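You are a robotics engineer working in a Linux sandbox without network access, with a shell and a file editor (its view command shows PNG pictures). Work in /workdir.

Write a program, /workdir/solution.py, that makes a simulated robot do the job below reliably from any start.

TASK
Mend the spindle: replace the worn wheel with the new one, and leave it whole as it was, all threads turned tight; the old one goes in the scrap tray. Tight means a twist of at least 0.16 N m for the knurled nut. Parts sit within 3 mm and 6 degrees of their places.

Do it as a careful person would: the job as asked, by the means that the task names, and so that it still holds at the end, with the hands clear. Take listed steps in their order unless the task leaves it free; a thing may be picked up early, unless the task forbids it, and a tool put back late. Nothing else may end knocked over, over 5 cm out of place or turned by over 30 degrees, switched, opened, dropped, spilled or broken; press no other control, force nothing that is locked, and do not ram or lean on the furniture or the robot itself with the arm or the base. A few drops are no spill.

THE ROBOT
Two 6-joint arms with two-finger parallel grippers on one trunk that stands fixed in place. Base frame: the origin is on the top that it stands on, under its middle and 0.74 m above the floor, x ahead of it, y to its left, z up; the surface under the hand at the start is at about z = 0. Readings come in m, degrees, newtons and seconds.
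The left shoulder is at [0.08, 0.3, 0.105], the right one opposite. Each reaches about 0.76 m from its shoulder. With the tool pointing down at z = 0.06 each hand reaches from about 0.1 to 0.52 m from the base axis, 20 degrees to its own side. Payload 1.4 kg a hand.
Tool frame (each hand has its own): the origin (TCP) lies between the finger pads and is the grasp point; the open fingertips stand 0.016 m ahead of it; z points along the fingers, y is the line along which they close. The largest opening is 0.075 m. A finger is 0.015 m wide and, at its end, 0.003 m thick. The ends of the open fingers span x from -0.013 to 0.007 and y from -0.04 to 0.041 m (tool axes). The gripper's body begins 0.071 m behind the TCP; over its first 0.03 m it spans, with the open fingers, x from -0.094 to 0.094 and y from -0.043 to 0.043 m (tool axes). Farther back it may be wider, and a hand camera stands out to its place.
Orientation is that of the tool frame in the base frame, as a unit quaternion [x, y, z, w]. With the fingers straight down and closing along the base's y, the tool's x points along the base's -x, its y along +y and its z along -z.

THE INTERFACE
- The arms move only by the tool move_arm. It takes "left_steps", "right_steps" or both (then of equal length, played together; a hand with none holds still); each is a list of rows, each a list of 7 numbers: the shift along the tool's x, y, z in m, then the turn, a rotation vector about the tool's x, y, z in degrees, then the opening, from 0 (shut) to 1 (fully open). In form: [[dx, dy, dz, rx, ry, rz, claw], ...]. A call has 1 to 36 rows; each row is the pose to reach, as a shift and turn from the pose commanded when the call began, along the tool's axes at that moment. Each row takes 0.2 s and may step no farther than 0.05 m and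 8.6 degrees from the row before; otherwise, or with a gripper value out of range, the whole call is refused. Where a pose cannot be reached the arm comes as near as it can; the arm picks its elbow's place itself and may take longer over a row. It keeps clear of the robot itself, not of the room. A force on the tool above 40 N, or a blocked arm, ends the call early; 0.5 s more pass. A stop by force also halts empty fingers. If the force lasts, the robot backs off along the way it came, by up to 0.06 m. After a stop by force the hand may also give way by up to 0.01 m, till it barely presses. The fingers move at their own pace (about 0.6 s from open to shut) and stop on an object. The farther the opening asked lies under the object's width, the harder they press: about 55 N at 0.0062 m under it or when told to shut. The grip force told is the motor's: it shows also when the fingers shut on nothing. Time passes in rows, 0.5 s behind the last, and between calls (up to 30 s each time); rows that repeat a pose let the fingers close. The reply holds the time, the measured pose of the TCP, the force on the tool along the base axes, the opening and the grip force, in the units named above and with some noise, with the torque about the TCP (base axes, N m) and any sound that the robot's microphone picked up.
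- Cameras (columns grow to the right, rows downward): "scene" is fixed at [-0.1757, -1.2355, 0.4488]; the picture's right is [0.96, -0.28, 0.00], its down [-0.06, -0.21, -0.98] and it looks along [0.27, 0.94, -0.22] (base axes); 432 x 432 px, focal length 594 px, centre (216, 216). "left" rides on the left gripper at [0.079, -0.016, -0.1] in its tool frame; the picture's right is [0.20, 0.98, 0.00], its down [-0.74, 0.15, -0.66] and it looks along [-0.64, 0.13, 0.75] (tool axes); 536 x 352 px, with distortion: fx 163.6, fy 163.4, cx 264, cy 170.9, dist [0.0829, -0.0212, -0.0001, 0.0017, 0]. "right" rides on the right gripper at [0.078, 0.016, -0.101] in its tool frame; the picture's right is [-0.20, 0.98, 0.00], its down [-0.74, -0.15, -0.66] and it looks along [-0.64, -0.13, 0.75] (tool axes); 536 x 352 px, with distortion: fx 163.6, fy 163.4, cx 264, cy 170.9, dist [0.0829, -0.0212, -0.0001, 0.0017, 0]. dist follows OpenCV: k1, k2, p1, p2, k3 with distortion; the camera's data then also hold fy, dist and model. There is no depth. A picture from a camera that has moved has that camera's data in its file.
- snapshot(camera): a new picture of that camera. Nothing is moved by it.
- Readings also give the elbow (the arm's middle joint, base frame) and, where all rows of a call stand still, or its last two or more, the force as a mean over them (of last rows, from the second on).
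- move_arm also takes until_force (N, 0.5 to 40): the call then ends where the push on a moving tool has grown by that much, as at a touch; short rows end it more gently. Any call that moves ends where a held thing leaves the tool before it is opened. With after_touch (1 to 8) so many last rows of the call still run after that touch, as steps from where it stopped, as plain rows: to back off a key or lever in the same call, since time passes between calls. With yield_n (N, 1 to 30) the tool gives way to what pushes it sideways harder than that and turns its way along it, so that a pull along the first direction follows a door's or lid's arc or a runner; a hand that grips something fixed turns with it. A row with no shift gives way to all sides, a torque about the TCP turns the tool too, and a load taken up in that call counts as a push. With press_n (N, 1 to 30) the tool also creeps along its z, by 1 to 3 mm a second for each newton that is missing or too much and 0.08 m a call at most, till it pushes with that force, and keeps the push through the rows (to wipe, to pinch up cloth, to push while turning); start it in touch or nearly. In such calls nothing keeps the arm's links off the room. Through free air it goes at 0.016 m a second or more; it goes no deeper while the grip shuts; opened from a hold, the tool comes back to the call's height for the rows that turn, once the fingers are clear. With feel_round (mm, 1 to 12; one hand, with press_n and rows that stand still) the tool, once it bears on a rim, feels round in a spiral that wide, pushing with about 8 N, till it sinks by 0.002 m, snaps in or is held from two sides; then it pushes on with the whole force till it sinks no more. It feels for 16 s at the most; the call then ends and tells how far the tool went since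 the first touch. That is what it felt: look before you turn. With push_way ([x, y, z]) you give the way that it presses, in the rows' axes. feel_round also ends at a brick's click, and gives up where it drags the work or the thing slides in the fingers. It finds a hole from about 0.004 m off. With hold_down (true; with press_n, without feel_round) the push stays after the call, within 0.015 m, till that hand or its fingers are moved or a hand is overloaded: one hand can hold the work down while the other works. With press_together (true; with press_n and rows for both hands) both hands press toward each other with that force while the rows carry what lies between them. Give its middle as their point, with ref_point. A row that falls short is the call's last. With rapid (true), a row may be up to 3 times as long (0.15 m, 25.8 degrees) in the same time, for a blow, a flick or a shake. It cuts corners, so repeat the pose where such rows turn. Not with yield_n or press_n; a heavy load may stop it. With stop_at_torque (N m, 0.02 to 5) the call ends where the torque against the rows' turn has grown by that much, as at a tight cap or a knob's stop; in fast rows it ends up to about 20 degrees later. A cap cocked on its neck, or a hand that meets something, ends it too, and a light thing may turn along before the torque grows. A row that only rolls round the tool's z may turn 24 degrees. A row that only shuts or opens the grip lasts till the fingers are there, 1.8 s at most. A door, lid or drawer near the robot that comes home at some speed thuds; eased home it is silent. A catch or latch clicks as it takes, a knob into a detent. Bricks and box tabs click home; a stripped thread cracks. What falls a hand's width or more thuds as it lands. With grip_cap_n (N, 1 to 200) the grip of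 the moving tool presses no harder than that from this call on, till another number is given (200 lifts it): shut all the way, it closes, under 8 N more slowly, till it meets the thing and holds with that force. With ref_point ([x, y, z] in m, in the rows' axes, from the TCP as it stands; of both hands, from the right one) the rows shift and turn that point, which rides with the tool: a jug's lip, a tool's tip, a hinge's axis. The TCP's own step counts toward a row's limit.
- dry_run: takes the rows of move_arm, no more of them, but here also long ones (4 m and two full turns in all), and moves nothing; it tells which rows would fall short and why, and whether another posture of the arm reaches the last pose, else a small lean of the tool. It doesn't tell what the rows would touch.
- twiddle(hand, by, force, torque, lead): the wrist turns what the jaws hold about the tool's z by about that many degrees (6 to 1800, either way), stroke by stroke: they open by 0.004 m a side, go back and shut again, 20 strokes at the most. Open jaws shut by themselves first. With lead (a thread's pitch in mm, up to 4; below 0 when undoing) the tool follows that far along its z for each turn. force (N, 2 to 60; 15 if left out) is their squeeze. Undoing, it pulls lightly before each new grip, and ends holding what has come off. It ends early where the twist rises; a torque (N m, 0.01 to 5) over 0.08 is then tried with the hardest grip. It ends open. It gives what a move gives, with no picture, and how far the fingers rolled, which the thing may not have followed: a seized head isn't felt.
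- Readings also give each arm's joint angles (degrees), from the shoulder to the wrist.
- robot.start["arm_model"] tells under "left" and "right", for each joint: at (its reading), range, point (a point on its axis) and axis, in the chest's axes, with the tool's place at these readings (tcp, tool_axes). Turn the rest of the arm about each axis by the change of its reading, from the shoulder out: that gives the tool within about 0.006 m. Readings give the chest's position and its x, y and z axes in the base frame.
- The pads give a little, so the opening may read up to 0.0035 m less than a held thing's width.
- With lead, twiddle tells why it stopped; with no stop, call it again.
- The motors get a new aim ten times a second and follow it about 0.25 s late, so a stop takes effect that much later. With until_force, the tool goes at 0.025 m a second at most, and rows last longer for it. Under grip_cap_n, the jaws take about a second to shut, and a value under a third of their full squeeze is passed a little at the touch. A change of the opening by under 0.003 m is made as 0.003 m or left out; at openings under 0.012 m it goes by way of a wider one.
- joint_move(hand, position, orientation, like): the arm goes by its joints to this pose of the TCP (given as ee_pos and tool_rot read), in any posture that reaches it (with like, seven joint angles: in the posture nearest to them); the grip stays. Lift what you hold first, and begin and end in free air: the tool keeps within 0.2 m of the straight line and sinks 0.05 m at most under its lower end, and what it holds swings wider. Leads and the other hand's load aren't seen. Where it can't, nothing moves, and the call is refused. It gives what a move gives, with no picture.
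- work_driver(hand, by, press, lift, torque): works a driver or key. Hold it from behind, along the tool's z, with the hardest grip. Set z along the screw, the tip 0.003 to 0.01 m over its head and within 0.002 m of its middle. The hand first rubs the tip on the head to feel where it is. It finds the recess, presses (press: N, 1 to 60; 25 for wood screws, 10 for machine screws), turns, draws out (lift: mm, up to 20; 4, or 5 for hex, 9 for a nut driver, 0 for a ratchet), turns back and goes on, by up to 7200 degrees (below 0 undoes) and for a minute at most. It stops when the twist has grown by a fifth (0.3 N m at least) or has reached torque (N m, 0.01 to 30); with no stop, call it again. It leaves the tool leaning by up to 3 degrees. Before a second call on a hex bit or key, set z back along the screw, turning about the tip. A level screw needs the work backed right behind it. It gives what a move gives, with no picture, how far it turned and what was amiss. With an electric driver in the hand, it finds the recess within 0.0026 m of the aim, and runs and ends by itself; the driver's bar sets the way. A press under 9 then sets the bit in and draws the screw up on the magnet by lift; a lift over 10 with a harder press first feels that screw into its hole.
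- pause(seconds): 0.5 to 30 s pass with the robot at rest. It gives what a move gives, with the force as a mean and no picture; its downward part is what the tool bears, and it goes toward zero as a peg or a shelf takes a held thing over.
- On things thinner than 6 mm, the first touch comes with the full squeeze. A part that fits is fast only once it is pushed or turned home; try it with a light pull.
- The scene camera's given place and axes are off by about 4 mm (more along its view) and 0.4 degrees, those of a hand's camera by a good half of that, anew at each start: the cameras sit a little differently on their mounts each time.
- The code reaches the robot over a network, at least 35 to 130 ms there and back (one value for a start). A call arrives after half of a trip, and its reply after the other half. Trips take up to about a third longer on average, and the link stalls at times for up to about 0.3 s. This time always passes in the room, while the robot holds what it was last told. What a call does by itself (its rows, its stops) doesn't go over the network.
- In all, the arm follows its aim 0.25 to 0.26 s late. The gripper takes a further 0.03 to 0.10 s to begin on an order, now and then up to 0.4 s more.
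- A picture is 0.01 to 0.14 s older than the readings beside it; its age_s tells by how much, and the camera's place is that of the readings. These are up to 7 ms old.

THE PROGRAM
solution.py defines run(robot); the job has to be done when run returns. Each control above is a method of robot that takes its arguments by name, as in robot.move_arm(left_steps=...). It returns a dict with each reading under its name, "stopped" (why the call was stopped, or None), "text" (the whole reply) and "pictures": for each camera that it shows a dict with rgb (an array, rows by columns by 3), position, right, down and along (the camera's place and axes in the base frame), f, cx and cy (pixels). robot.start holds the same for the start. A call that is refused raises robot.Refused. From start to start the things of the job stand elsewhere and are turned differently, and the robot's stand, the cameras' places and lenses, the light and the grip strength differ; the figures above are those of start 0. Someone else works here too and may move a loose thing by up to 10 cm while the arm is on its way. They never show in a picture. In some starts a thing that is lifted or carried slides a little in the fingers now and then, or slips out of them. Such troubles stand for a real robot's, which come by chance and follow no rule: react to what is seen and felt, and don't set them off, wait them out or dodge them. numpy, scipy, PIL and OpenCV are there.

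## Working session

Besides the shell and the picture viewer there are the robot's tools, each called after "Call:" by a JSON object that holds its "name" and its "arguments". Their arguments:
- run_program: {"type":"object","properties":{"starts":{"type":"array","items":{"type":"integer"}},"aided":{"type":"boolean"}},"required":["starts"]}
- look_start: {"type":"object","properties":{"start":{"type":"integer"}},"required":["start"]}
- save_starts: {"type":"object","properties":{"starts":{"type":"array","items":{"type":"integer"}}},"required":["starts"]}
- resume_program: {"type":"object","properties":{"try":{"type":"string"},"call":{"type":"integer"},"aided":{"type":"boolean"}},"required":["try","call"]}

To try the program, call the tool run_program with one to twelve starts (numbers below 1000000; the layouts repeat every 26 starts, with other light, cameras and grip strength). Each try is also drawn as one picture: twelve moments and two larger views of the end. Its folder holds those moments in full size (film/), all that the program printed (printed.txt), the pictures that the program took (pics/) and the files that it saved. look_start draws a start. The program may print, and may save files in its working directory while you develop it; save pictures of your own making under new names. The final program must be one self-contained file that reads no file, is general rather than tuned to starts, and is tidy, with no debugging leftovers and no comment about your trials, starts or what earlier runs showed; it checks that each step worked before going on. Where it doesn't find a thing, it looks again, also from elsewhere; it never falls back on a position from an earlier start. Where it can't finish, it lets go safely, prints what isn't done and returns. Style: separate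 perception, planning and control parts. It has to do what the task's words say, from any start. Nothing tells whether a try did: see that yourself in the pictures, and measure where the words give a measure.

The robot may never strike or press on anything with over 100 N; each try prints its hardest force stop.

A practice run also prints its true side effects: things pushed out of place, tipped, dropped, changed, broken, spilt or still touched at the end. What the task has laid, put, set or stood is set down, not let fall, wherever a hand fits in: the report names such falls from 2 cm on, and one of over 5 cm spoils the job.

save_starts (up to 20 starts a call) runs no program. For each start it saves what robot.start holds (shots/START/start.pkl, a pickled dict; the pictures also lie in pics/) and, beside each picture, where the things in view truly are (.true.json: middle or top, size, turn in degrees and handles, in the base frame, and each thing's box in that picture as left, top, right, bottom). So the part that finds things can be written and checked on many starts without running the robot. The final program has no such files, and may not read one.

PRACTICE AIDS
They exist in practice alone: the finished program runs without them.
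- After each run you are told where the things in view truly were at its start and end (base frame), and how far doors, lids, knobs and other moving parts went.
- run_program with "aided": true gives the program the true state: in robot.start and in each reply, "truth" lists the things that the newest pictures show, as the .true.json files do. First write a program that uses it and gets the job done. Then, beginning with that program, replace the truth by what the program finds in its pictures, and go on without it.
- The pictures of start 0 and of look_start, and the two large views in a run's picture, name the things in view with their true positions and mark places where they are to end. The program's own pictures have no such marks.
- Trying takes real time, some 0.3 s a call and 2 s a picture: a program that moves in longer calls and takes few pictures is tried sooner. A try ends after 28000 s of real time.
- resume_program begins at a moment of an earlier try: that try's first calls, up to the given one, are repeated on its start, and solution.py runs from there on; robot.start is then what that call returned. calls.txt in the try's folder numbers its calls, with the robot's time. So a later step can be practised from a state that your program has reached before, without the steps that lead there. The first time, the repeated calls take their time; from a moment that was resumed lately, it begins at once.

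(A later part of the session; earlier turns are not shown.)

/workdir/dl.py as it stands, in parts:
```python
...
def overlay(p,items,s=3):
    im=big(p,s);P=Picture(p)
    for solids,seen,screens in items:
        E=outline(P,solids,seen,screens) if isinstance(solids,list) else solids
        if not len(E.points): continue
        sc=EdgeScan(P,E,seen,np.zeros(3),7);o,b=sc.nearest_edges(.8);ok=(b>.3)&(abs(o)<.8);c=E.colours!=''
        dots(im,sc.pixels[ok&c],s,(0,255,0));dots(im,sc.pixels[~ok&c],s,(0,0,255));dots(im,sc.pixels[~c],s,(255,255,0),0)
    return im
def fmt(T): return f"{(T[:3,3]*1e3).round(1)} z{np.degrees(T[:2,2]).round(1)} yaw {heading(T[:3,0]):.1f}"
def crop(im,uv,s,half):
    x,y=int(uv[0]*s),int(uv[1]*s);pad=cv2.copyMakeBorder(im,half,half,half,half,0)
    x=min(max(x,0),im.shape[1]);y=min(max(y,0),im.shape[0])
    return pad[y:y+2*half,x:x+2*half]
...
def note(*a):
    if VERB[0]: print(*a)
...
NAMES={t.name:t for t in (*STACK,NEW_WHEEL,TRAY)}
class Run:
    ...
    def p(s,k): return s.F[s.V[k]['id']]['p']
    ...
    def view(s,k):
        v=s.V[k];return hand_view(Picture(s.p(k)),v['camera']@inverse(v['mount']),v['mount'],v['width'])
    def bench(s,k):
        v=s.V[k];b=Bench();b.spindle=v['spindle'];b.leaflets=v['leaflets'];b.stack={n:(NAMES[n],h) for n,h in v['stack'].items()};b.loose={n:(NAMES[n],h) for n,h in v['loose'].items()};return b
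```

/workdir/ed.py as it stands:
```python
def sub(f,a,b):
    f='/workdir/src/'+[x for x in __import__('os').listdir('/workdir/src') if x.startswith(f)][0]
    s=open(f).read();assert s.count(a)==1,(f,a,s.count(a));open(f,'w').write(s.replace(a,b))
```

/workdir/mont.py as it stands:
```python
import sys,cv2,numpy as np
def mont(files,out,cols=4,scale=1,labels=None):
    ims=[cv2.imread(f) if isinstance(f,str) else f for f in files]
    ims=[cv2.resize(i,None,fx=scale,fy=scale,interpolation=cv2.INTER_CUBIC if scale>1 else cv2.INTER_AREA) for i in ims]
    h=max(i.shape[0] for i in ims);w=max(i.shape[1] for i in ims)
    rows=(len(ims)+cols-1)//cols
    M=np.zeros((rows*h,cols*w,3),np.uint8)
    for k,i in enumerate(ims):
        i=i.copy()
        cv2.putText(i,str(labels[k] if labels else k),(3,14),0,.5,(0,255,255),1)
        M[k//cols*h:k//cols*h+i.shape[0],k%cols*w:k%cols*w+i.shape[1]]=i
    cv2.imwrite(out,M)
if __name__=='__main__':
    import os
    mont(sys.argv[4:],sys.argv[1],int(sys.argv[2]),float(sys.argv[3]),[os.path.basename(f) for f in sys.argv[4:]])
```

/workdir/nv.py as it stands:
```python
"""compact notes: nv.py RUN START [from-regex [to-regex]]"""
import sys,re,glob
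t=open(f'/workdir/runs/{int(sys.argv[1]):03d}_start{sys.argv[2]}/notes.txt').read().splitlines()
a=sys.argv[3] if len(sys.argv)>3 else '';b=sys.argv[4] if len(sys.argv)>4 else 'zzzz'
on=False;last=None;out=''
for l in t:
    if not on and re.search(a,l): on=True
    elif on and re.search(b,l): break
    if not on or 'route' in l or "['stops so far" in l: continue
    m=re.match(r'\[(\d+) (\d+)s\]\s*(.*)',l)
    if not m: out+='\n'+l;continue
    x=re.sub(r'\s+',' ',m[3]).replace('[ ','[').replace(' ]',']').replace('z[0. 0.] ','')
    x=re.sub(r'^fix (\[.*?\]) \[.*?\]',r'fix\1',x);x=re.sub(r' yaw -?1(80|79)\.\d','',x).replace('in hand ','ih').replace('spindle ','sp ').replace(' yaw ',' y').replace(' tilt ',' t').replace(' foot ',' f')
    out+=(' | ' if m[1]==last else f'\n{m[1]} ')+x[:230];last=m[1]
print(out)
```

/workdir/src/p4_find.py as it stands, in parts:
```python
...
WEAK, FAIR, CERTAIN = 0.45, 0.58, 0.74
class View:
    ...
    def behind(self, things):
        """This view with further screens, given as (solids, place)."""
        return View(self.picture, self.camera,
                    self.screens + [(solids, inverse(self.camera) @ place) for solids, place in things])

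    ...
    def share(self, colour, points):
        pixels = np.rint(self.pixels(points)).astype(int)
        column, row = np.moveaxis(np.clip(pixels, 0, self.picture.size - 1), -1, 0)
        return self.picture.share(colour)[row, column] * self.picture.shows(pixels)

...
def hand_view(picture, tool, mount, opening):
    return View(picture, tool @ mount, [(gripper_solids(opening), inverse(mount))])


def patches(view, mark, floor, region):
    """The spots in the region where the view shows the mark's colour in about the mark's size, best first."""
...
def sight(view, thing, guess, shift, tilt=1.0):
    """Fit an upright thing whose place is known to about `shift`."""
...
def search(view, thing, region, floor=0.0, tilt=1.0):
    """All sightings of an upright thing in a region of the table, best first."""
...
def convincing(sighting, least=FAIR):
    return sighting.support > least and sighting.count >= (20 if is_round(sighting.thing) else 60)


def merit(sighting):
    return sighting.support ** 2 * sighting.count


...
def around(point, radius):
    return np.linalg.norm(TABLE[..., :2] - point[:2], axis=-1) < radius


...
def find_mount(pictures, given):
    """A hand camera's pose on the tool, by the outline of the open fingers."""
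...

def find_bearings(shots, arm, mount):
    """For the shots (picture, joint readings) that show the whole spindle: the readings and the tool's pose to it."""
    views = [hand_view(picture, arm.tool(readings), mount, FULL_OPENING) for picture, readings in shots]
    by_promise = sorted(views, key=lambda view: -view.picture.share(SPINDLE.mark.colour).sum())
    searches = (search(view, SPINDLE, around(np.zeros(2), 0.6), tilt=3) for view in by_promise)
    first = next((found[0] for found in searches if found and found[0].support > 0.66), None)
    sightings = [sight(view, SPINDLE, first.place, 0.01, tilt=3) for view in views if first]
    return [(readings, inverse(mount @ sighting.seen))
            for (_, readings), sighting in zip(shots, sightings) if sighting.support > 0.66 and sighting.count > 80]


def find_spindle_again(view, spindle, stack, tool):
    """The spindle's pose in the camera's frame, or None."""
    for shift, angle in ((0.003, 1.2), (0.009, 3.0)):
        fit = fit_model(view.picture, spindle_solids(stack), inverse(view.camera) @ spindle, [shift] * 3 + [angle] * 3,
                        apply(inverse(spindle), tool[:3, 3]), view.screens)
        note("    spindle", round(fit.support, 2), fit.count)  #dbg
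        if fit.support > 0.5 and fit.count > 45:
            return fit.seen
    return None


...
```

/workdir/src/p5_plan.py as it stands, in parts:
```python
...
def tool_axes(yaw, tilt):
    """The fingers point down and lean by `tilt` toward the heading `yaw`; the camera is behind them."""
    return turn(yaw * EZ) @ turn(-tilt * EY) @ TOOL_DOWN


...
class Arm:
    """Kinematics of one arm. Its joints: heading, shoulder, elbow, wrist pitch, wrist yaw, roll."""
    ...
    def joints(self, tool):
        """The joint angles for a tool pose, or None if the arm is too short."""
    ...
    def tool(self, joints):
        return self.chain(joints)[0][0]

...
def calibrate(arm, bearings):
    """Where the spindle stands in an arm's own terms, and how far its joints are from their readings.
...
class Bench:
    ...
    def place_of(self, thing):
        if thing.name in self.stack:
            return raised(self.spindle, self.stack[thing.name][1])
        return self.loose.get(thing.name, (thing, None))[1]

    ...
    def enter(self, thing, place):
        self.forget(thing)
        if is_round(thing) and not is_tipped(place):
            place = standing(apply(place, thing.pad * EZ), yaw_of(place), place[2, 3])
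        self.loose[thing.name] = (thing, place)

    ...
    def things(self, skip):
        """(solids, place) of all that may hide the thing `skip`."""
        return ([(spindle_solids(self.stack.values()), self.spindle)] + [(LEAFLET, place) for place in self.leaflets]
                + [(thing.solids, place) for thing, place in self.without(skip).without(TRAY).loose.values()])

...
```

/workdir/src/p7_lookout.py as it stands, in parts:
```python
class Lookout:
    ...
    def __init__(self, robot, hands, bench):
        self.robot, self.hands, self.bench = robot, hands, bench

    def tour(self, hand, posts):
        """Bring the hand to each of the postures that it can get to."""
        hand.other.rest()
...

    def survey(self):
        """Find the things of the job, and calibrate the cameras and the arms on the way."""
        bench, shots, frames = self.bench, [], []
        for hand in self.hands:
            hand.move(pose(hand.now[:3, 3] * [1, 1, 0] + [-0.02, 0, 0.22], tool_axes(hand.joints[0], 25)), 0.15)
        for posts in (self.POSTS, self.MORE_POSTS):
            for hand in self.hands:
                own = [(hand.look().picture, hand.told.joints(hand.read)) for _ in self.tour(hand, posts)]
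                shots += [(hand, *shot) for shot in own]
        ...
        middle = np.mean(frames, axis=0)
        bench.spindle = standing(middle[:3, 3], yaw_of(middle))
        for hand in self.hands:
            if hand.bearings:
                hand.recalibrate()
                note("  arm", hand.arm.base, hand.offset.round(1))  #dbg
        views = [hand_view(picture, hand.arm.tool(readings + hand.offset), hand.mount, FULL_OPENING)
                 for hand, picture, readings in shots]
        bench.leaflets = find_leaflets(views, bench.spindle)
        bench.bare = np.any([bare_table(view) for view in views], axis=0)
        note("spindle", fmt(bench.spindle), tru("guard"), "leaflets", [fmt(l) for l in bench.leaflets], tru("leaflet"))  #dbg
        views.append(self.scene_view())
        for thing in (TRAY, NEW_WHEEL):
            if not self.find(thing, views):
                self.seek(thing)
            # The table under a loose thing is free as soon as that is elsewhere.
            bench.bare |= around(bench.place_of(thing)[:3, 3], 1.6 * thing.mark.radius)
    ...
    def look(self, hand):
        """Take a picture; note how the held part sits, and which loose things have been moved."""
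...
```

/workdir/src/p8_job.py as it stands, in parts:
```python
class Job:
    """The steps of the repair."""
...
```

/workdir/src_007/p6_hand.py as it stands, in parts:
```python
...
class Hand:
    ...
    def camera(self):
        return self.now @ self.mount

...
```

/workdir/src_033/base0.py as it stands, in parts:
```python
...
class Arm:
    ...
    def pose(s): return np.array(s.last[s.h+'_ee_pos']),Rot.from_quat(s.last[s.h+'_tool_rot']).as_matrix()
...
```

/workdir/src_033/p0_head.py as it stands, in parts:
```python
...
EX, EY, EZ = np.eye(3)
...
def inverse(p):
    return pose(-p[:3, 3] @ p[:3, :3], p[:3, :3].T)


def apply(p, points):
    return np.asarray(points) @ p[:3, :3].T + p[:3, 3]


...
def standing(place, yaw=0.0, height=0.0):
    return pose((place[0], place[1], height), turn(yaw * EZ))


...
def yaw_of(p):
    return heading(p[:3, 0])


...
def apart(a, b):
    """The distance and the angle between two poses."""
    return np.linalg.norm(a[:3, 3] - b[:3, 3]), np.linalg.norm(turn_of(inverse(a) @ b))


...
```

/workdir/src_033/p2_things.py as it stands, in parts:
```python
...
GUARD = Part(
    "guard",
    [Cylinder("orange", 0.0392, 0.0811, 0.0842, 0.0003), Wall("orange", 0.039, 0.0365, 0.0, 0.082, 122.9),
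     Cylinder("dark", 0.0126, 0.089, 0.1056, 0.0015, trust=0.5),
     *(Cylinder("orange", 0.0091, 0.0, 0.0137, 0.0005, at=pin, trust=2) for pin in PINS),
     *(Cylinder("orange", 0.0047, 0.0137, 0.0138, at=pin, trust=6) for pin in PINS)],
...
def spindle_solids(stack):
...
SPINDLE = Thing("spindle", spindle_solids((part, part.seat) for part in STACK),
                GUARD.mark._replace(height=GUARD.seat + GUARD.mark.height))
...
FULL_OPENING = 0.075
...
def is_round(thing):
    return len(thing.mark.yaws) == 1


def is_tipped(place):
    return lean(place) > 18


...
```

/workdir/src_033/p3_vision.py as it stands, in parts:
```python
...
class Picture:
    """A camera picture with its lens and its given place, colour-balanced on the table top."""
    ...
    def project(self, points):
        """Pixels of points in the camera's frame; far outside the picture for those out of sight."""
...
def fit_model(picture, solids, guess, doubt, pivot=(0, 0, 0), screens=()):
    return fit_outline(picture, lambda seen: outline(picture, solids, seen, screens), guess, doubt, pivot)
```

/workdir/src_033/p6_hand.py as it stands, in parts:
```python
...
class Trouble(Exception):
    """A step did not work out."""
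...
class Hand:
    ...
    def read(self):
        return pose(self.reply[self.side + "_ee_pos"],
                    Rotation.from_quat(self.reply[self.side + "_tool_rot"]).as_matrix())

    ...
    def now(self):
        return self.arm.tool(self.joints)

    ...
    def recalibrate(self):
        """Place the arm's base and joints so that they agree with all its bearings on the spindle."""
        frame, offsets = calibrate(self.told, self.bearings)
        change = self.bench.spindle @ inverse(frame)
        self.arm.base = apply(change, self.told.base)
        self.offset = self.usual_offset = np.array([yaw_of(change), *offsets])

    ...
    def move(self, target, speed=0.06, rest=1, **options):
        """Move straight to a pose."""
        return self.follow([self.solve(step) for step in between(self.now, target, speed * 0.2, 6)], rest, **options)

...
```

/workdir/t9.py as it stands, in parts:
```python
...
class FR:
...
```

View /workdir/v/a.png

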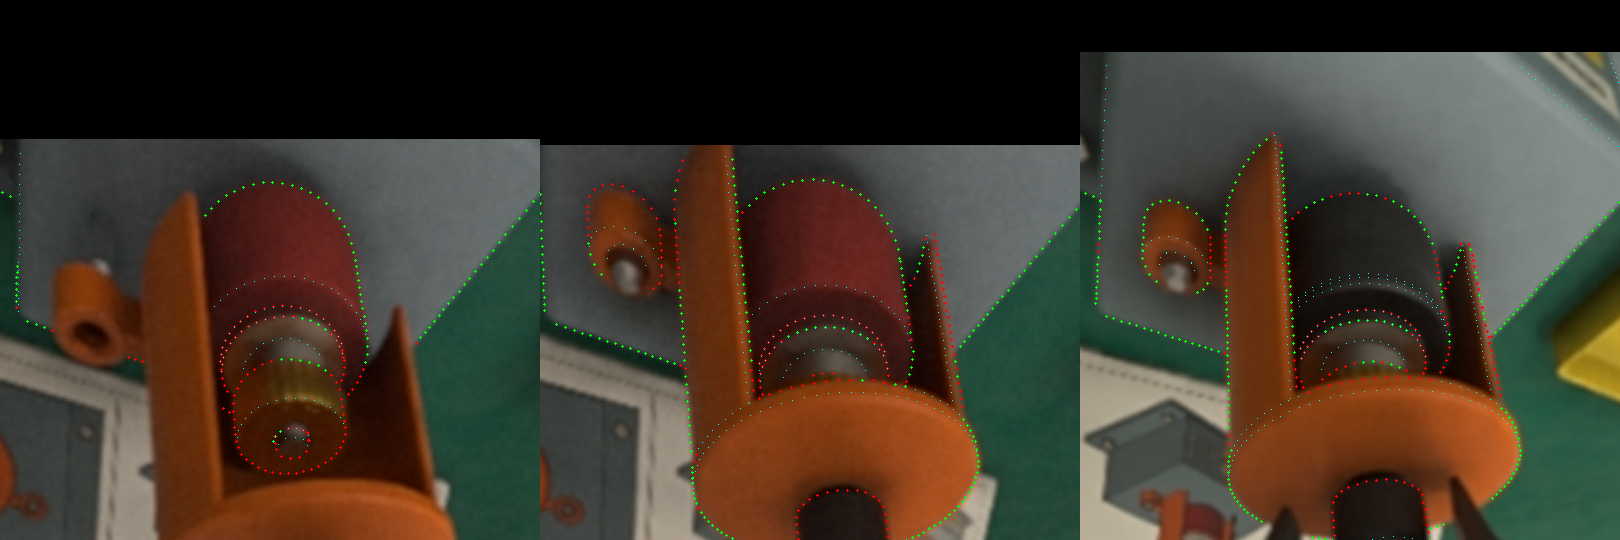

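```bash
cd /workdir && python3 - <<'E'
from ed import sub
sub('p4','''    for shift, angle in ((0.003, 1.2), (0.009, 3.0)):
        fit = fit_model(view.picture, spindle_solids(stack), inverse(view.camera) @ spindle, [shift] * 3 + [angle] * 3,
                        apply(inverse(spindle), tool[:3, 3]), view.screens)
        note("    spindle", round(fit.support, 2), fit.count)  #dbg
        if fit.support > 0.5 and fit.count > 45:
            return fit.seen
    return None
''','''    def fit_within(shift, angle):
        return fit_model(view.picture, spindle_solids(stack), inverse(view.camera) @ spindle, [shift] * 3 + [angle] * 3,
                         apply(inverse(spindle), tool[:3, 3]), view.screens)

    best = fit_within(0.003, 1.2)
    if best.support < 0.5:
        best = max(best, fit_within(0.009, 3.0), key=merit)
    note("    spindle", round(best.support, 2), best.count)  #dbg
    # Inside the guard the nut and the flange mirror its colour, so much of the outline may stay unmet.
    return best.seen if best.support > 0.36 and best.count > 45 else None
''')
E
cat runs/02[79]_*/notes.txt runs/03[257]_*/notes.txt | grep -oP "survey \w+ \[.*?\] \d" | awk '{print $2,$NF}' | sort | uniq -c
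cat > st2.py <<'E'
from dl import *
out=[]
for n,ss in((35,range(100,112)),(37,range(112,124))):
  for s in ss:
    R=Run(n,s);sp=R.bench(max(R.V)).spindle;r={'left':[],'right':[]}
    for k in sorted(R.V):
        if R.V[k]['spindle'] is None:
            x=sight(R.view(k),SPINDLE,sp,.01,tilt=3)
            if x.count>60: r[R.V[k]['id'][1]].append(round(float(x.support),2))
    print(s,*[sorted(v)[::-1] for v in r.values()])
E
OMP_NUM_THREADS=1 python3 st2.py
```

```text
      4 left 2
     55 left 3
      1 right 1
     15 right 2
     44 right 3
100 [0.8, 0.79, 0.71] [0.85, 0.83, 0.82, 0.78]
101 [0.76, 0.74, 0.72] [0.9, 0.75, 0.69]
102 [0.79, 0.72] [0.93, 0.91, 0.8, 0.8]
103 [0.81, 0.8, 0.73] [0.79, 0.74, 0.71]
104 [0.79, 0.74, 0.65] [0.89, 0.79, 0.75]
105 [0.8, 0.76, 0.75] [0.82, 0.75, 0.72]
106 [0.8, 0.78, 0.74] [0.81, 0.78, 0.77]
107 [0.84, 0.75, 0.74] [0.8, 0.66]
108 [0.79, 0.74, 0.66] [0.78, 0.77, 0.74]
109 [0.73, 0.73, 0.66] [0.75, 0.7, 0.66]
110 [0.78, 0.76, 0.76] [0.75, 0.74, 0.66]
111 [0.82, 0.74, 0.72] [0.92, 0.84, 0.76]
112 [0.79, 0.77, 0.76] [0.77, 0.75, 0.74]
113 [0.78, 0.74, 0.73] [0.93, 0.85, 0.75]
114 [0.79, 0.79, 0.71] [0.73, 0.73, 0.67]
115 [0.78, 0.76, 0.67] [0.75, 0.73, 0.7]
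116 [0.77, 0.76, 0.76] [0.92, 0.86, 0.81, 0.73]
117 [0.82, 0.76, 0.75] [0.8, 0.7]
118 [0.8, 0.69, 0.68] [0.92, 0.77, 0.7]
119 [0.8, 0.76, 0.76] [0.91, 0.87, 0.79, 0.74]
120 [0.84, 0.78, 0.72] [0.88, 0.84, 0.77]
121 [0.76, 0.76, 0.73] [0.77, 0.76, 0.7]
122 [0.79, 0.76, 0.74] [0.74, 0.68, 0.66]
123 [0.8, 0.77, 0.72] [0.77, 0.75, 0.66]
```

```bash
cd /workdir && cat > st3.py <<'E'
from dl import *
n=int(sys.argv[1]);wrong=[]
for s in range(int(sys.argv[2]),int(sys.argv[3])):
    R=Run(n,s);sp=R.bench(max(R.V)).spindle
    for k in sorted(R.V):
        if R.V[k]['spindle'] is None:
            v=R.view(k)
            for spot in patches(v,SPINDLE.mark,0,around(np.zeros(2),.6)):
                shift=.003+.12*.039+.018*np.linalg.norm(spot-v.camera[:3,3])
                for y in SPINDLE.mark.yaws:
                    x=sight(v,SPINDLE,standing(spot,y),shift,3);d,a=apart(x.place,sp)
                    if (d>.035 or a>10) and x.count>=60: wrong.append((round(float(x.support),2),x.count,s,k,round(d*1e3),round(a)))
print(sorted(wrong)[::-1][:8])
E
OMP_NUM_THREADS=1 python3 st3.py 35 100 112 & OMP_NUM_THREADS=1 python3 st3.py 37 112 124; wait
```

```text
[(0.88, 104, 120, 23, 36, 1), (0.87, 104, 120, 23, 36, 1), (0.85, 69, 116, 23, 20, 180), (0.84, 68, 116, 23, 20, 177), (0.84, 67, 119, 23, 5, 178), (0.83, 137, 117, 13, 121, 0), (0.82, 139, 117, 13, 121, 0), (0.82, 138, 117, 13, 121, 0)]
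[(0.87, 68, 102, 23, 9, 178), (0.87, 63, 102, 23, 9, 90), (0.84, 67, 102, 23, 9, 11), (0.83, 112, 111, 9, 47, 1), (0.83, 111, 111, 9, 47, 0), (0.83, 66, 102, 23, 9, 170), (0.82, 110, 111, 9, 47, 1), (0.82, 110, 111, 9, 47, 1)]
```

```bash
cd /workdir && cat > st4.py <<'E'
from dl import *
ims=[]
for n,s,k in((37,117,13),(35,111,9),(37,120,23)):
    R=Run(n,s);sp=R.bench(max(R.V)).spindle;v=R.view(k)
    f=search(v,SPINDLE,around(np.zeros(2),.6),tilt=3)
    print(fmt(sp),[(fmt(x.place),round(x.support,2),x.count,fmt(v.camera@x.seen)) for x in f])
    ims.append(overlay(R.p(k),[(SPINDLE.solids,x.seen,v.screens) for x in f],1))
cv2.imwrite('v/a.png',np.hstack(ims))
E
python3 st4.py; grep -E "survey|  arm" runs/037_start117/notes.txt runs/037_start120/notes.txt -h
```

```text
[ 205.3 -170.8    0. ] z[0. 0.] yaw 0.7 [('[ 232.8 -288.7    4.3] z[0. 0.] yaw 0.6', np.float64(0.82), 138, '[ 212.1 -209.4   37.7] z[-1.8  5.3] yaw 0.6')]
[ 202.8 -171.3    0. ] z[0. 0.] yaw -0.1 [('[ 202.  -218.2    2.5] z[0. 0.] yaw -0.6', np.float64(0.83), 112, '[ 194.6 -182.9   14.6] z[-0.2  2.6] yaw -0.6'), ('[ 202.  -218.1    2.5] z[0. 0.] yaw -0.7', np.float64(0.82), 110, '[ 194.7 -183.2   14.3] z[-0.2  2.5] yaw -0.7')]
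[166.4 -17.6   0. ] z[0. 0.] yaw 0.3 [('[153.4 -51.3  -2.1] z[0. 0.] yaw 1.3', np.float64(0.88), 104, '[154.7 -48.7 -12.8] z[0.8 2.9] yaw 1.3')]
[13 19s] survey left [ 0.0783 -0.0182 -0.0998] 3 [ 201.3 -175.5   -3.9] z[0. 0.] yaw 1.2
[23 40s] survey right [ 0.0784  0.0177 -0.0981] 2 [ 209.4 -166.2    0. ] z[0. 0.] yaw 0.2
[23 40s]   arm [0.0682 0.3059 0.1089] [-0.5  1.7 -0.6  4.1  1.4 -0.1]
[23 40s]   arm [ 0.057 -0.306  0.105] [ 0.5 -0.1 -0.9 -1.6  1.4  2. ]
[13 19s] survey left [ 0.0783 -0.0154 -0.0991] 3 [166.7 -15.6  -2.7] z[0. 0.] yaw 0.3
[23 36s] survey right [ 0.0762  0.0145 -0.0964] 3 [166.2 -19.6  -1.2] z[0. 0.] yaw 0.3
[23 36s]   arm [0.0594 0.2979 0.1076] [ 0.   0.3 -1.4 -1.7  1.9  0.7]
[23 36s]   arm [ 0.0599 -0.2979  0.1061] [-0.   0.6 -1.9 -1.6  0.2  1.4]
```

View /workdir/v/a.png

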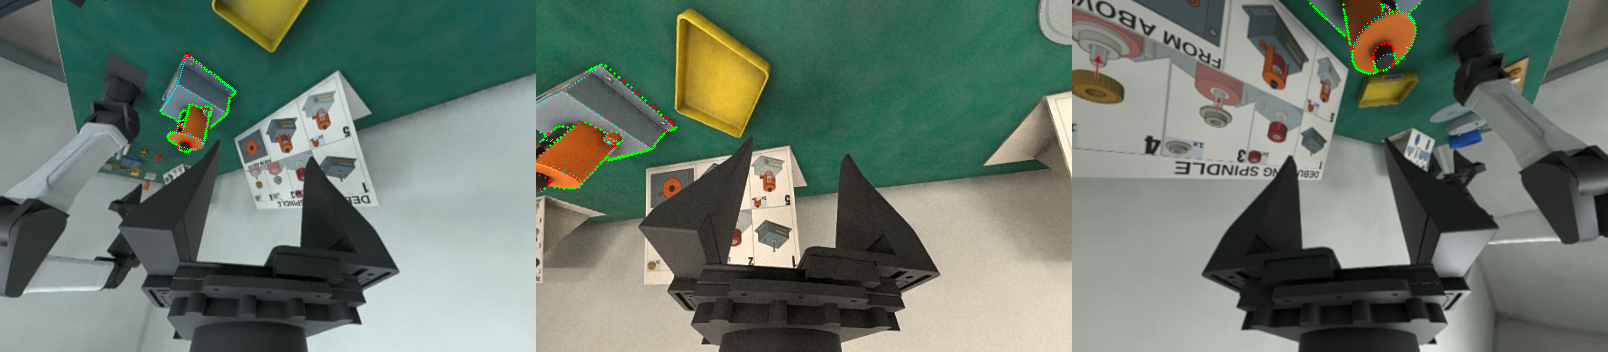

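```bash
cd /workdir && cat > st5.py <<'E'
from dl import *
def new_bearings(shots, arm, mount):
    views = [hand_view(picture, arm.tool(readings), mount, FULL_OPENING) for picture, readings in shots]
    found = [(sighting, view) for view in views for sighting in search(view, SPINDLE, around(np.zeros(2), 0.6), tilt=3)]
    if not found:
        return []
    best, best_view = max(found, key=lambda pair: merit(pair[0]))
    sightings = [max((sight(view, SPINDLE, guess, 0.01, tilt=3) for guess in (best.place, best_view.camera @ best.seen)), key=merit) for view in views]
    new_bearings.s=[(round(float(s.support),2),s.count) for s in sightings if s.count>50]
    return [(readings, inverse(mount @ sighting.seen))
            for (_, readings), sighting in zip(shots, sightings) if convincing(sighting) and sighting.count > 80]
for a in sys.argv[1:]:
  for d in sorted(glob.glob(f'runs/{int(a):03d}_*')):
    s=int(d.split('start')[1]);R=Run(int(a),s);st=R.L['log'][0]['r'];o=[]
    for side in('left','right'):
        arm=Arm(st['arm_model'][side],st['chest position']);ks=[k for k in sorted(R.V) if R.V[k]['spindle'] is None and R.V[k]['id'][1]==side]
        shots=[]
        for k in ks:
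            r=R.F[R.V[k]['id']]['st'];shots.append((Picture(R.p(k)),arm.joints(pose(r[side+'_ee_pos'],Rotation.from_quat(r[side+'_tool_rot']).as_matrix()))))
        m=find_mount([p for p,_ in shots],R.V[ks[0]]['mount']);b0=find_bearings(shots,arm,m);t=time.time();b1=new_bearings(shots,arm,m);t=time.time()-t
        f0,f1=calibrate(arm,b0)[0],calibrate(arm,b1)[0];dd=apart(f0,f1)
        if len(b0)!=len(b1) or dd[0]>.002: print(s,side,len(b0),len(b1),(f0[:3,3]*1e3).round(),(f1[:3,3]*1e3).round(),new_bearings.s,round(t))
E
OMP_NUM_THREADS=1 python3 st5.py 35 29 & OMP_NUM_THREADS=1 python3 st5.py 37 32; wait
```

```text
Still running in the background as job /tmp/bash_jobs.1000/c3a196e979ad (pid 10003).Traceback (most recent call last):
  File "/workdir/st5.py", line 21, in <module>
    f0,f1=calibrate(arm,b0)[0],calibrate(arm,b1)[0];dd=apart(f0,f1)
          ~~~~~~~~~^^^^^^^^
  File "<string>", line 112, in calibrate
ValueError: not enough values to unpack (expected 2, got 0)
```

```bash
cat /tmp/bash_jobs.1000/c3a196e979ad/stdout | cut -c1-170
```

```text
113 right 2 3 [ 206. -174.   -1.] [ 205. -173.   -1.] [(0.93, 82), (0.85, 267), (0.74, 176), (1.0, 52)] 18
117 left 3 3 [ 201. -175.   -4.] [ 203. -173.   -5.] [(0.75, 110), (0.76, 149), (0.82, 140)] 14
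90 right 3 2 [ 192. -177.   -1.] [ 193. -173.   -1.] [(0.86, 80), (0.77, 236), (0.72, 207), (0.86, 66)] 17
96 right 2 3 [201.  29.  -2.] [201.  27.  -3.] [(0.8, 195), (0.62, 182), (0.72, 155)] 18
```

```bash
cd /workdir && sed -e 's/;t=time.time();b1=.*//' -e '/f0,f1=/d' -e 's/^        if len(b0)!=len(b1).*/        print(s,side[0],len(ks),len(b0),end=" | ")/' st5.py > st6.py; (OMP_NUM_THREADS=1 python3 st6.py 35 & OMP_NUM_THREADS=1 python3 st6.py 29; wait); grep -L "survey left" runs/02[79]_*/notes.txt runs/03[257]_*/notes.txt
```

```text
75 l 5 3 | 75 r 5 2 | 76 l 5 3 | 76 r 5 2 | 77 l 5 3 | 77 r 5 3 | 78 l 5 3 | 78 r 5 2 | 79 l 5 2 | 79 r 5 3 | 80 l 5 3 | 80 r 5 3 | 81 l 5 3 | 81 r 5 2 | 82 l 5 3 | 82 r 5 3 | 83 l 5 3 | 83 r 5 3 | 84 l 5 3 | 84 r 5 3 | 85 l 5 3 | 85 r 5 3 | 86 l 5 3 | 86 r 5 3 | 100 l 5 3 | 100 r 5 3 | 101 l 5 3 | 101 r 5 2 | 102 l 5 0 | 102 r 5 3 | 103 l 5 3 | 103 r 5 3 | 104 l 5 2 | 104 r 5 3 | 105 l 5 3 | 105 r 5 3 | 106 l 5 3 | 106 r 5 3 | 107 l 5 3 | 107 r 5 1 | 108 l 5 3 | 108 r 5 3 | 109 l 5 2 | 109 r 5 2 | 110 l 5 3 | 110 r 5 3 | 111 l 5 3 | 111 r 5 3 | runs/035_start102/notes.txt
```

```bash
cd /workdir && python3 - <<'E'
import re
from ed import sub
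s=open('src/p4_find.py').read()
a=s.index('def find_bearings');b=s.index('def find_spindle_again')
s=s[:a]+'''def find_spindle(views):
    """The rough place of the whole spindle, or None."""
    for view in sorted(views, key=lambda view: -view.picture.share(SPINDLE.mark.colour).sum()):
        for sighting in search(view, SPINDLE, around(np.zeros(2), 0.6), tilt=3):
            if sighting.support > 0.66 and sighting.count > 100:
                return sighting.place
    return None


def find_bearing(view, mount, spindle):
    """The tool's pose in the frame of the whole spindle, or None if the view does not show enough of that."""
    sighting = sight(view, SPINDLE, spindle, 0.01, tilt=3)
    return inverse(mount @ sighting.seen) if sighting.support > 0.62 and sighting.count > 80 else None


'''+s[b:]
open('src/p4_find.py','w').write(s)
s=open('src/p7_lookout.py').read()
a=s.index('    def survey');b=s.index('        bench.leaflets = find_leaflets')
s=s[:a]+'''    def look_round(self):
        """Take pictures all round, and calibrate the cameras on them, until they show the spindle."""
        for hand in self.hands:
            hand.move(pose(hand.now[:3, 3] * [1, 1, 0] + [-0.02, 0, 0.22], tool_axes(hand.joints[0], 25)), 0.15)
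        for posts in (self.POSTS, self.MORE_POSTS):
            for hand, shots in self.shots.items():
                shots += [(hand.look().picture, hand.told.joints(hand.read)) for _ in self.tour(hand, posts)]
                hand.mount = find_mount([picture for picture, _ in shots], hand.mount)
            self.bench.spindle = find_spindle(self.first_views(*self.hands))
            if self.bench.spindle is not None:
                return
        raise Trouble("the spindle was not found")

    def first_views(self, *hands):
        return [hand_view(picture, hand.arm.tool(readings + hand.offset), hand.mount, FULL_OPENING)
                for hand in hands for picture, readings in self.shots[hand]]

    def calibrate_arms(self):
        """Place the spindle and the arms so that they agree with the first pictures."""
        for hand, shots in self.shots.items():
            tools = [find_bearing(view, hand.mount, self.bench.spindle) for view in self.first_views(hand)]
            hand.bearings = [(readings, tool) for (_, readings), tool in zip(shots, tools) if tool is not None]
        hands = [hand for hand in self.hands if hand.bearings]
        if not hands:
            raise Trouble("the spindle could not be made out")
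        middle = np.mean([calibrate(hand.told, hand.bearings)[0] for hand in hands], axis=0)
        self.bench.spindle = standing(middle[:3, 3], yaw_of(middle))
        for hand in hands:
            hand.recalibrate()
            note("  arm", hand.side, len(hand.bearings), hand.arm.base, hand.offset.round(1))  #dbg

    def survey(self):
        """Find the things of the job, and calibrate the cameras and the arms on the way."""
        self.look_round()
        for _ in range(2):
            self.calibrate_arms()
        bench, views = self.bench, self.first_views(*self.hands)
'''+s[b:]
s=s.replace('''        self.robot, self.hands, self.bench = robot, hands, bench
''','''        self.robot, self.hands, self.bench = robot, hands, bench
        # The pictures of the first look round, each with the joint readings.
        self.shots = {hand: [] for hand in hands}
''')
open('src/p7_lookout.py','w').write(s)
E
cat > st7.py <<'E'
from t9 import *
for a in sys.argv[1:]:
  for d in sorted(glob.glob(f'runs/{int(a):03d}_*')):
    s=int(d.split('start')[1]);R=Run(int(a),s);j=Job(FR(R.L['log'][0]['r']));l=j.lookout;t=time.time()
    for h in j.hands:
        for k in sorted(R.V):
            if R.V[k]['spindle'] is None and R.V[k]['id'][1]==h.side:
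                h.reply=R.F[R.V[k]['id']]['st'];l.shots[h].append((Picture(R.p(k)),h.told.joints(h.read)))
        h.mount=find_mount([p for p,_ in l.shots[h]],h.mount)
    old=R.bench(max(R.V)).spindle;j.bench.spindle=find_spindle(l.first_views(*j.hands));o=[round(apart(old,j.bench.spindle)[0]*1e3)]
    for _ in range(2): l.calibrate_arms();o+=[''.join(str(len(h.bearings)) for h in j.hands)+':'+str(round(apart(old,j.bench.spindle)[0]*1e3))]
    print(s,*o,end=' | ',flush=True)
E
OMP_NUM_THREADS=1 python3 st7.py 35 29 > o1.txt & OMP_NUM_THREADS=1 python3 st7.py 37 32; wait; cat o1.txt
```

```text
112 9 23:0 33:0 | 113 14 32:0 33:1 | 114 14 33:0 33:0 | 115 13 33:0 33:0 | 116 18 33:0 33:0 | 117 13 32:1 32:1 | 118 9 32:0 32:0 | 119 4 33:0 33:0 | 120 33 33:0 33:0 | 121 12 33:0 33:0 | 122 31 33:0 33:0 | 123 15 33:0 33:0 | 87 18 33:1 33:0 | 88 23 33:0 33:0 | 89 13 33:0 33:0 | 90 18 33:0 32:2 | 91 16 32:1 32:1 | 92 9 32:0 32:0 | 93 7 33:0 33:0 | 94 33 33:0 33:0 | 95 13 33:0 33:0 | 96 30 32:0 32:0 | 97 5 33:0 33:0 | 98 22 33:0 33:0 | 100 29 33:0 33:1 | 101 21 32:0 32:0 | 102 6 23:8 33:3 | 103 16 33:0 33:0 | 104 25 33:7 33:8 | 105 11 33:0 33:0 | 106 12 33:0 33:0 | 107 19 32:5 32:6 | 108 19 33:0 33:0 | 109 25 33:2 33:2 | 110 36 33:0 33:0 | 111 17 33:1 33:1 | 75 19 32:0 32:0 | 76 14 22:11 32:10 | 77 60 03:5 33:0 | 78 18 32:0 32:0 | 79 10 33:1 33:1 | 80 11 33:0 33:0 | 81 16 32:0 32:0 | 82 19 33:0 33:0 | 83 26 33:0 33:0 | 84 35 33:0 33:0 | 85 16 33:0 33:1 | 86 9 23:0 33:0 | 
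```

```bash
cd /workdir && cat > st8.py <<'E'
from t9 import *
for a in sys.argv[1:]:
    n,s=map(int,a.split('/'));R=Run(n,s);j=Job(FR(R.L['log'][0]['r']));l=j.lookout;t=time.time()
    for h in j.hands:
        for k in sorted(R.V):
            if R.V[k]['spindle'] is None and R.V[k]['id'][1]==h.side:
                h.reply=R.F[R.V[k]['id']]['st'];l.shots[h].append((Picture(R.p(k)),h.told.joints(h.read)))
        h.mount=find_mount([p for p,_ in l.shots[h]],h.mount)
    old=R.bench(max(R.V)).spindle;vs=l.first_views(*j.hands);j.bench.spindle=find_spindle(vs);mm=lambda p:(p[:3,3]*1e3).round().astype(int)
    print(s,'old',mm(old),'rough',mm(j.bench.spindle))
    for i in np.argsort([-v.picture.share('orange').sum() for v in vs])[:3]:
        print('   view',i,[(mm(x.place),mm(vs[i].camera@x.seen),round(float(x.support),2),x.count) for x in search(vs[i],SPINDLE,around(np.zeros(2),.6),tilt=3)[:1]])
    for _ in range(2): l.calibrate_arms()
    for h in j.hands:
        print('  ',h.side,mm(calibrate(h.told,h.bearings)[0]),[np.round(np.multiply(apart(h.arm.tool(r+h.offset),j.bench.spindle@t),[1e3,1]),1).tolist() for r,t in h.bearings],[(round(float(x.support),2),x.count) for v in l.first_views(h) if (x:=sight(v,SPINDLE,j.bench.spindle,.01,3)).count>60])
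E
OMP_NUM_THREADS=1 python3 st8.py 29/76 29/77 | sed 's/array//g' > o1.txt & OMP_NUM_THREADS=1 python3 st8.py 35/104 35/107| sed 's/array//g'; wait; cat o1.txt; grep -h survey runs/029_start76/notes.txt runs/035_start10[47]/notes.txt
```

```text
104 old [ 202 -178    0] rough [ 190 -156    0]
   view 8 [(([ 190, -156,    0]), ([ 190, -148,   -1]), 0.72, 229)]
   view 7 [(([ 201, -161,    1]), ([ 204, -156,    2]), 0.75, 236)]
   view 6 []
   left [ 197 -182   -7] [[2.9, 0.6], [1.2, 0.5], [9.4, 0.6]] [(0.74, 111), (0.63, 127), (0.78, 144)]
   right [ 192 -171   -1] [[1.1, 0.7], [1.0, 0.2], [0.5, 0.6]] [(0.78, 96), (0.75, 235), (0.72, 228), (0.9, 78)]
107 old [ 213 -169    0] rough [ 196 -178   -2]
   view 8 [(([ 209, -182,   -1]), ([ 210, -186,   -4]), 0.66, 181)]
   view 7 [(([ 196, -178,   -2]), ([ 191, -180,   -4]), 0.8, 260)]
   view 9 []
   left [ 221 -165   -5] [[1.2, 0.4], [0.5, 0.4], [2.1, 0.3]] [(0.85, 135), (0.74, 146), (0.74, 139)]
   right [ 216 -170    0] [[1.0, 0.4], [1.0, 0.4]] [(0.8, 261), (0.66, 181)]
76 old [ 193 -176    0] rough [ 207 -172    0]
   view 8 [(([ 207, -172,    0]), ([ 210, -173,    0]), 0.74, 208)]
   view 7 [(([ 204, -173,   -2]), ([ 206, -176,   -4]), 0.84, 259)]
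   view 9 []
   left [ 190 -165   -7] [[5.3, 1.3], [1.3, 0.8], [2.4, 0.4]] [(0.81, 89), (0.73, 139), (0.78, 144)]
   right [ 203 -167   -1] [[0.3, 0.2], [0.2, 0.2]] [(0.94, 80), (0.84, 259), (0.74, 207), (0.92, 61)]
77 old [195  79   0] rough [219 135   5]
   view 7 [(([219, 135,   5]), ([212, 103,  19]), 0.79, 168)]
   view 2 [(([199,  65,   3]), ([201,  64,   7]), 0.85, 261)]
   view 4 [(([201,  57,   2]), ([200,  56,  10]), 0.84, 187)]
   left [191  81  -1] [[0.7, 0.4], [0.8, 0.1], [0.9, 0.3]] [(0.85, 260), (0.73, 251), (0.84, 187)]
   right [199  77  -1] [[0.9, 0.3], [0.7, 0.5], [1.8, 0.3]] [(0.79, 168), (0.69, 159), (0.75, 170)]
[13 18s] survey left [ 0.0777 -0.016  -0.0999] 3 [ 183.1 -184.4   -8.6] z[0. 0.] yaw -1.7
[23 39s] survey right [ 0.0762  0.0155 -0.102 ] 2 [ 202.9 -167.3   -1.1] z[0. 0.] yaw -0.1
[13 18s] survey left [ 0.0737 -0.0177 -0.0979] 2 [ 212.6 -186.8   -4.7] z[0. 0.] yaw 1.1
[23 38s] survey right [ 0.0823  0.0181 -0.0998] 3 [ 191.7 -170.1   -1.4] z[0. 0.] yaw 0.7
[13 19s] survey left [ 0.0794 -0.0165 -0.1041] 3 [ 221.1 -165.1   -5.4] z[0. 0.] yaw 1.2
[23 36s] survey right [ 0.0806  0.0186 -0.101 ] 1 [ 205.1 -173.9    0.9] z[0. 0.] yaw 2.3
```

```bash
cd /workdir && python3 - <<'E'
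from ed import sub
sub('p4','''                return sighting.place
    return None
''','''                return standing(apply(view.camera @ sighting.seen, SPINDLE.mark.height * EZ), yaw_of(sighting.place))
    return None
''')
E
OMP_NUM_THREADS=1 python3 st7.py 35 29 > o1.txt & OMP_NUM_THREADS=1 python3 st7.py 37 32; wait; cat o1.txt
```

```text
112 9 23:0 33:0 | 113 11 33:0 33:1 | 114 12 33:0 33:0 | 115 6 33:0 33:0 | 116 18 33:0 33:0 | 117 14 32:1 32:1 | 118 8 32:0 32:0 | 119 5 33:0 33:0 | 120 23 33:0 33:0 | 121 8 33:0 33:0 | 122 15 33:0 33:0 | 123 14 33:0 33:0 | 87 15 33:1 33:0 | 88 22 33:0 33:0 | 89 6 33:0 33:0 | 90 18 33:0 32:2 | 91 16 32:1 32:1 | 92 9 32:0 32:0 | 93 6 33:0 33:0 | 94 23 33:0 33:0 | 95 9 33:0 33:0 | 96 12 32:0 32:0 | 97 4 33:0 33:0 | 98 21 33:0 33:0 | 100 29 33:0 33:1 | 101 16 32:0 32:0 | 102 6 23:8 33:3 | 103 10 33:0 33:0 | 104 25 33:7 33:8 | 105 9 33:0 33:0 | 106 12 33:0 33:0 | 107 17 32:5 32:6 | 108 14 33:0 33:0 | 109 18 33:2 33:2 | 110 22 33:0 33:0 | 111 16 33:1 33:1 | 75 16 32:0 32:0 | 76 15 22:11 32:10 | 77 19 23:1 33:0 | 78 18 32:0 32:0 | 79 8 33:1 33:1 | 80 11 33:0 33:0 | 81 14 32:0 32:0 | 82 14 33:0 33:0 | 83 17 33:0 33:0 | 84 21 33:0 33:0 | 85 15 33:0 33:1 | 86 10 23:0 33:0 | 
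```

```bash
cd /workdir && for t in "worn wheel" tray; do grep -H "look at $t" runs/029_*/notes.txt runs/03[257]_*/notes.txt | sed -E 's/runs.0(..)_start([0-9]+).notes.txt:.([0-9]+) .*\[\(([0-9.]+), ([0-9]+).*/\4 \5 \1\/\2@\3/' | sort -n | head -8 | tr '\n' ';'; echo; done
cat > f13.py <<'E'
from dl import *
ims=[]
for a in sys.argv[1:]:
    a,t=a.split(':');T=NAMES[t.replace('_',' ')];n,r=a.split('/');s,k=map(int,r.split('@'));R=Run(int(n),s);v=R.view(k);b=R.bench(k);V=R.V[k];tool=V['camera']@inverse(V['mount'])
    if V['part']: v=v.behind([(NAMES[V['part']].solids,tool@V['held'])])
    v=v.behind(b.things(T));f=sight(v,T,b.place_of(T),.006);print(a,round(f.support,2),f.count)
    ims.append(crop(overlay(R.p(k),[(T.solids,f.seen,v.screens)],2),v.picture.project(apply(f.seen,.02*EZ)),2,180))
cv2.imwrite('v/a.png',np.hstack(ims))
E
```

```text
0.66 46 29/84@199;0.83 56 32/97@204;0.83 57 37/115@197;0.83 57 37/123@201;0.83 58 29/86@198;0.83 58 32/87@192;0.83 59 37/118@198;0.83 67 29/76@193;
0.08 17 35/102@189;0.56 104 29/80@186;0.63 91 32/93@241;0.65 97 37/120@188;0.67 116 29/82@190;0.69 153 32/96@274;0.69 154 37/122@187;0.7 105 29/80@192;
```

```bash
cd /workdir && python3 f13.py 29/80@186:tray 32/93@241:tray 37/120@188:tray 37/122@187:tray; grep -A3 "^.186 .*look at tray" runs/029_start80/notes.txt | cut -c1-220
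```

```text
29/80@186 0.72 108
32/93@241 0.62 90
37/120@188 0.61 91
37/122@187 0.68 154
[186 345s]   look at tray [196.3 133.2  -0.1] z[0. 0.] yaw 105.3 [(0.56, 104)] T[0.185, 0.134] foot 0.0 yaw -78 tilt 0
[186 345s]   find tray [('[193.7 134.8   0.4] z[0. 0.] yaw 103.0', 0.6, 90, '')] T[0.185, 0.134] foot 0.0 yaw -78 tilt 0
[186 345s] TROUBLE the tray does not lie as it did
[186 345s] STEP worn wheel tray
```

View /workdir/v/a.png

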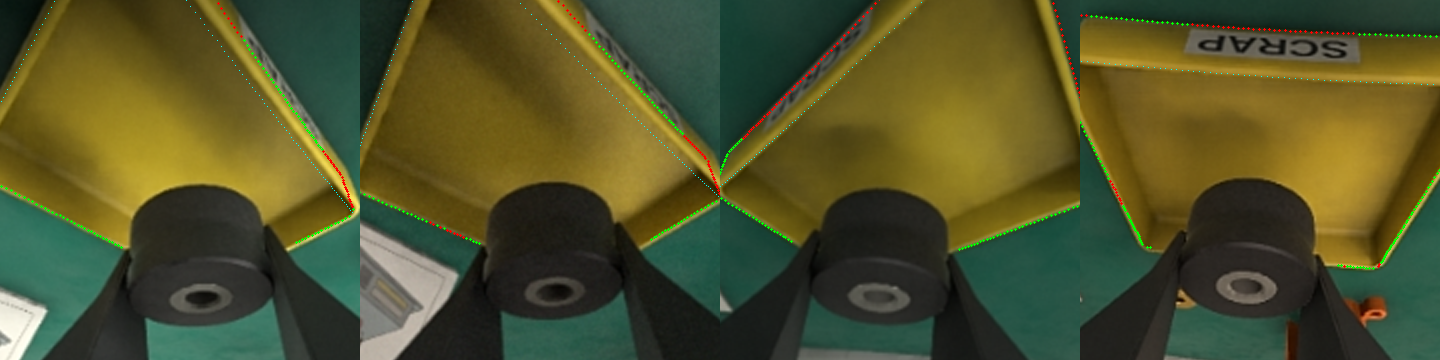

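```bash
cd /workdir && python3 - <<'E'
from ed import sub
sub('p7','''        if convincing(best, CERTAIN if is_round(thing) else FAIR) and is_tipped(best.place) == is_tipped(place):
            bench.enter(best.thing, best.place)
        elif is_round(thing) and convincing(best, WEAK if apart(best.place, guess)[0] < 0.006 else FAIR):
''','''        as_expected = apart(best.place, guess)[0] < max(0.006, 0.22 * thing.mark.radius)
        if convincing(best, FAIR if thing is GUARD else CERTAIN) and is_tipped(best.place) == is_tipped(place):
            bench.enter(best.thing, best.place)
        elif thing is not GUARD and convincing(best, WEAK if as_expected else FAIR):
''')
E
python3 nv.py 37 113 "STEP guard spindle" | cut -c1-260 | tail -32
```

```text
408 STEP guard spindle
411 look at guard [297.4 -587.4 -0.2] y-90.1 [(0.84, 210)] 
414 look at guard [298.5 -586.8 -0.2] y-90.0 [(0.84, 257)] 
418 ih[(0.88, 254)] | took right 0.0248 [54.9 -1.8 86.9] z[-33.1 0.9] y-134.5 
419 EXTRA ['stopped in row 7 (right hand): the held thing left the tool; the commanded pose is now the measured one'] | STOP right stopped in row 7 (right hand): the held thing left the tool; the commanded pose is now the measured one 0.3093 71.3
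420 resync (0.00031622776601681186, 0.11431075802062589) 0.0 | TROUBLE the guard slipped out of the fingers
421 STEP guard spindle
423 find guard [('[308.6 -493.5 17.2] z[-15.1 53.5] y-70.4', 0.85, 151, ''), ('[308.6 -493.5 17.2] z[-15.1 53.5] y-70.4', 0.85, 151, '')] 
426 look at guard [310.5 -491.6 21.2] z[-15.1 53.7] y-69.5 [(0.71, 179)] 
429 look at guard [311. -490.5 21.7] z[-15.2 53.8] y-65.0 [(0.75, 177)] 
435 ih[(0.79, 174)] | took right 0.0246 [87.8 -0.6 56.] z[-50.4 0.4] y-20.6 
437 ih[(0.81, 181)] | park [200. -590. 0.] z[0. -0.] 0
442 down -0.005 [199.9 -587.2 0.7] z[0.1 -0.4] [-0.4, 2.2, 3.9]
446 look at guard [199.8 -585.5 -0.6] [(0.96, 147)]  | TROUBLE the guard does not go on the sp in this grip | STEP guard spindle
449 look at guard [199.5 -586.6 0.8] [(0.79, 208)] 
453 look at guard [200.1 -586.5 1.1] [(0.79, 229)] 
457 ih[(0.8, 224)] | SLID [47.5 0. 92.] z[-28.6 0.] y-135.6 -> [44.1 -0.9 93.6] z[-26.3 0.2] y-136.6 | took right 0.0248 [44.1 -0.9 93.6] z[-26.3 0.2] y-136.6 
459 ih[(0.77, 216)] | sp 0.78 143 | fix[-1.6 0.6 -0.3] load [-2.7 -1. 152.5] z[-0. 0.3] y-0.4 held [44.2 -0.4 93.2] z[-26.3 0.2] y-136.7 
461 ih[(0.68, 190)] | sp 0.65 126 | fix[1. -0.7 0.2] load [-2.1 -2.8 95.9] z[0.6 0.7] y0.2 held [44. -0.5 93.2] z[-26.2 0.3] y-136.6 
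463 ih[(0.65, 179)] | sp 0.67 128 | fix[0.2 -0.2 -0.1] load [-0.8 -1.1 92.6] z[0.4 0.5] y0.1 held [43.9 -0.6 93.3] z[-26.1 0.4] y-136.5 
465 ih[(0.64, 174)] | sp 0.69 131 | fix[0.1 0.2 -0.] load [-1.4 -0.9 88.7] z[0.5 0.6] y-0.2 held [43.8 -0.6 93.3] z[-26.1 0.4] y-136.2 
467 ih[(0.62, 168)] | sp 0.71 136 | fix[-0.4 0.3 -0.1] load [-1.1 -0.8 87.4] z[0.4 0.7] y-0.4 held [43.7 -0.7 93.4] z[-26.1 0.5] y-136.0 
469 ih[(0.62, 169)] | sp 0.72 136 | fix[-0.1 -0.1 0.1] load [-0.7 -0.2 86.6] z[0.3 0.6] y0.1 held [43.7 -0.7 93.4] z[-26.1 0.5] y-136.0 
472 in 0.0704 [0.5 -0.2 70.8] z[0.2 0.3] y-0.0 [0.9, 0.3, -0.3]
473 in 0.0618 [0.7 -0.5 63.5] z[0.1 0.1] y-0.1 [-0.1, 1.2, 0.9]
474 ih[(0.62, 175)] | sp 0.77 144 | fix[-0.1 0.2 0.1] load [0.1 -0.2 63.6] z[0.4 -0.] y0.7 held [44.1 -0.4 93.2] z[-26.2 0.2] y-136.7 
478 sp 0.8 115 | fix[0.7 -0.4 0.1] | on sp guard 0.69 192 [0.1 -0. 63.3] z[0.1 -0.] y0.6 
479 real 1106
```

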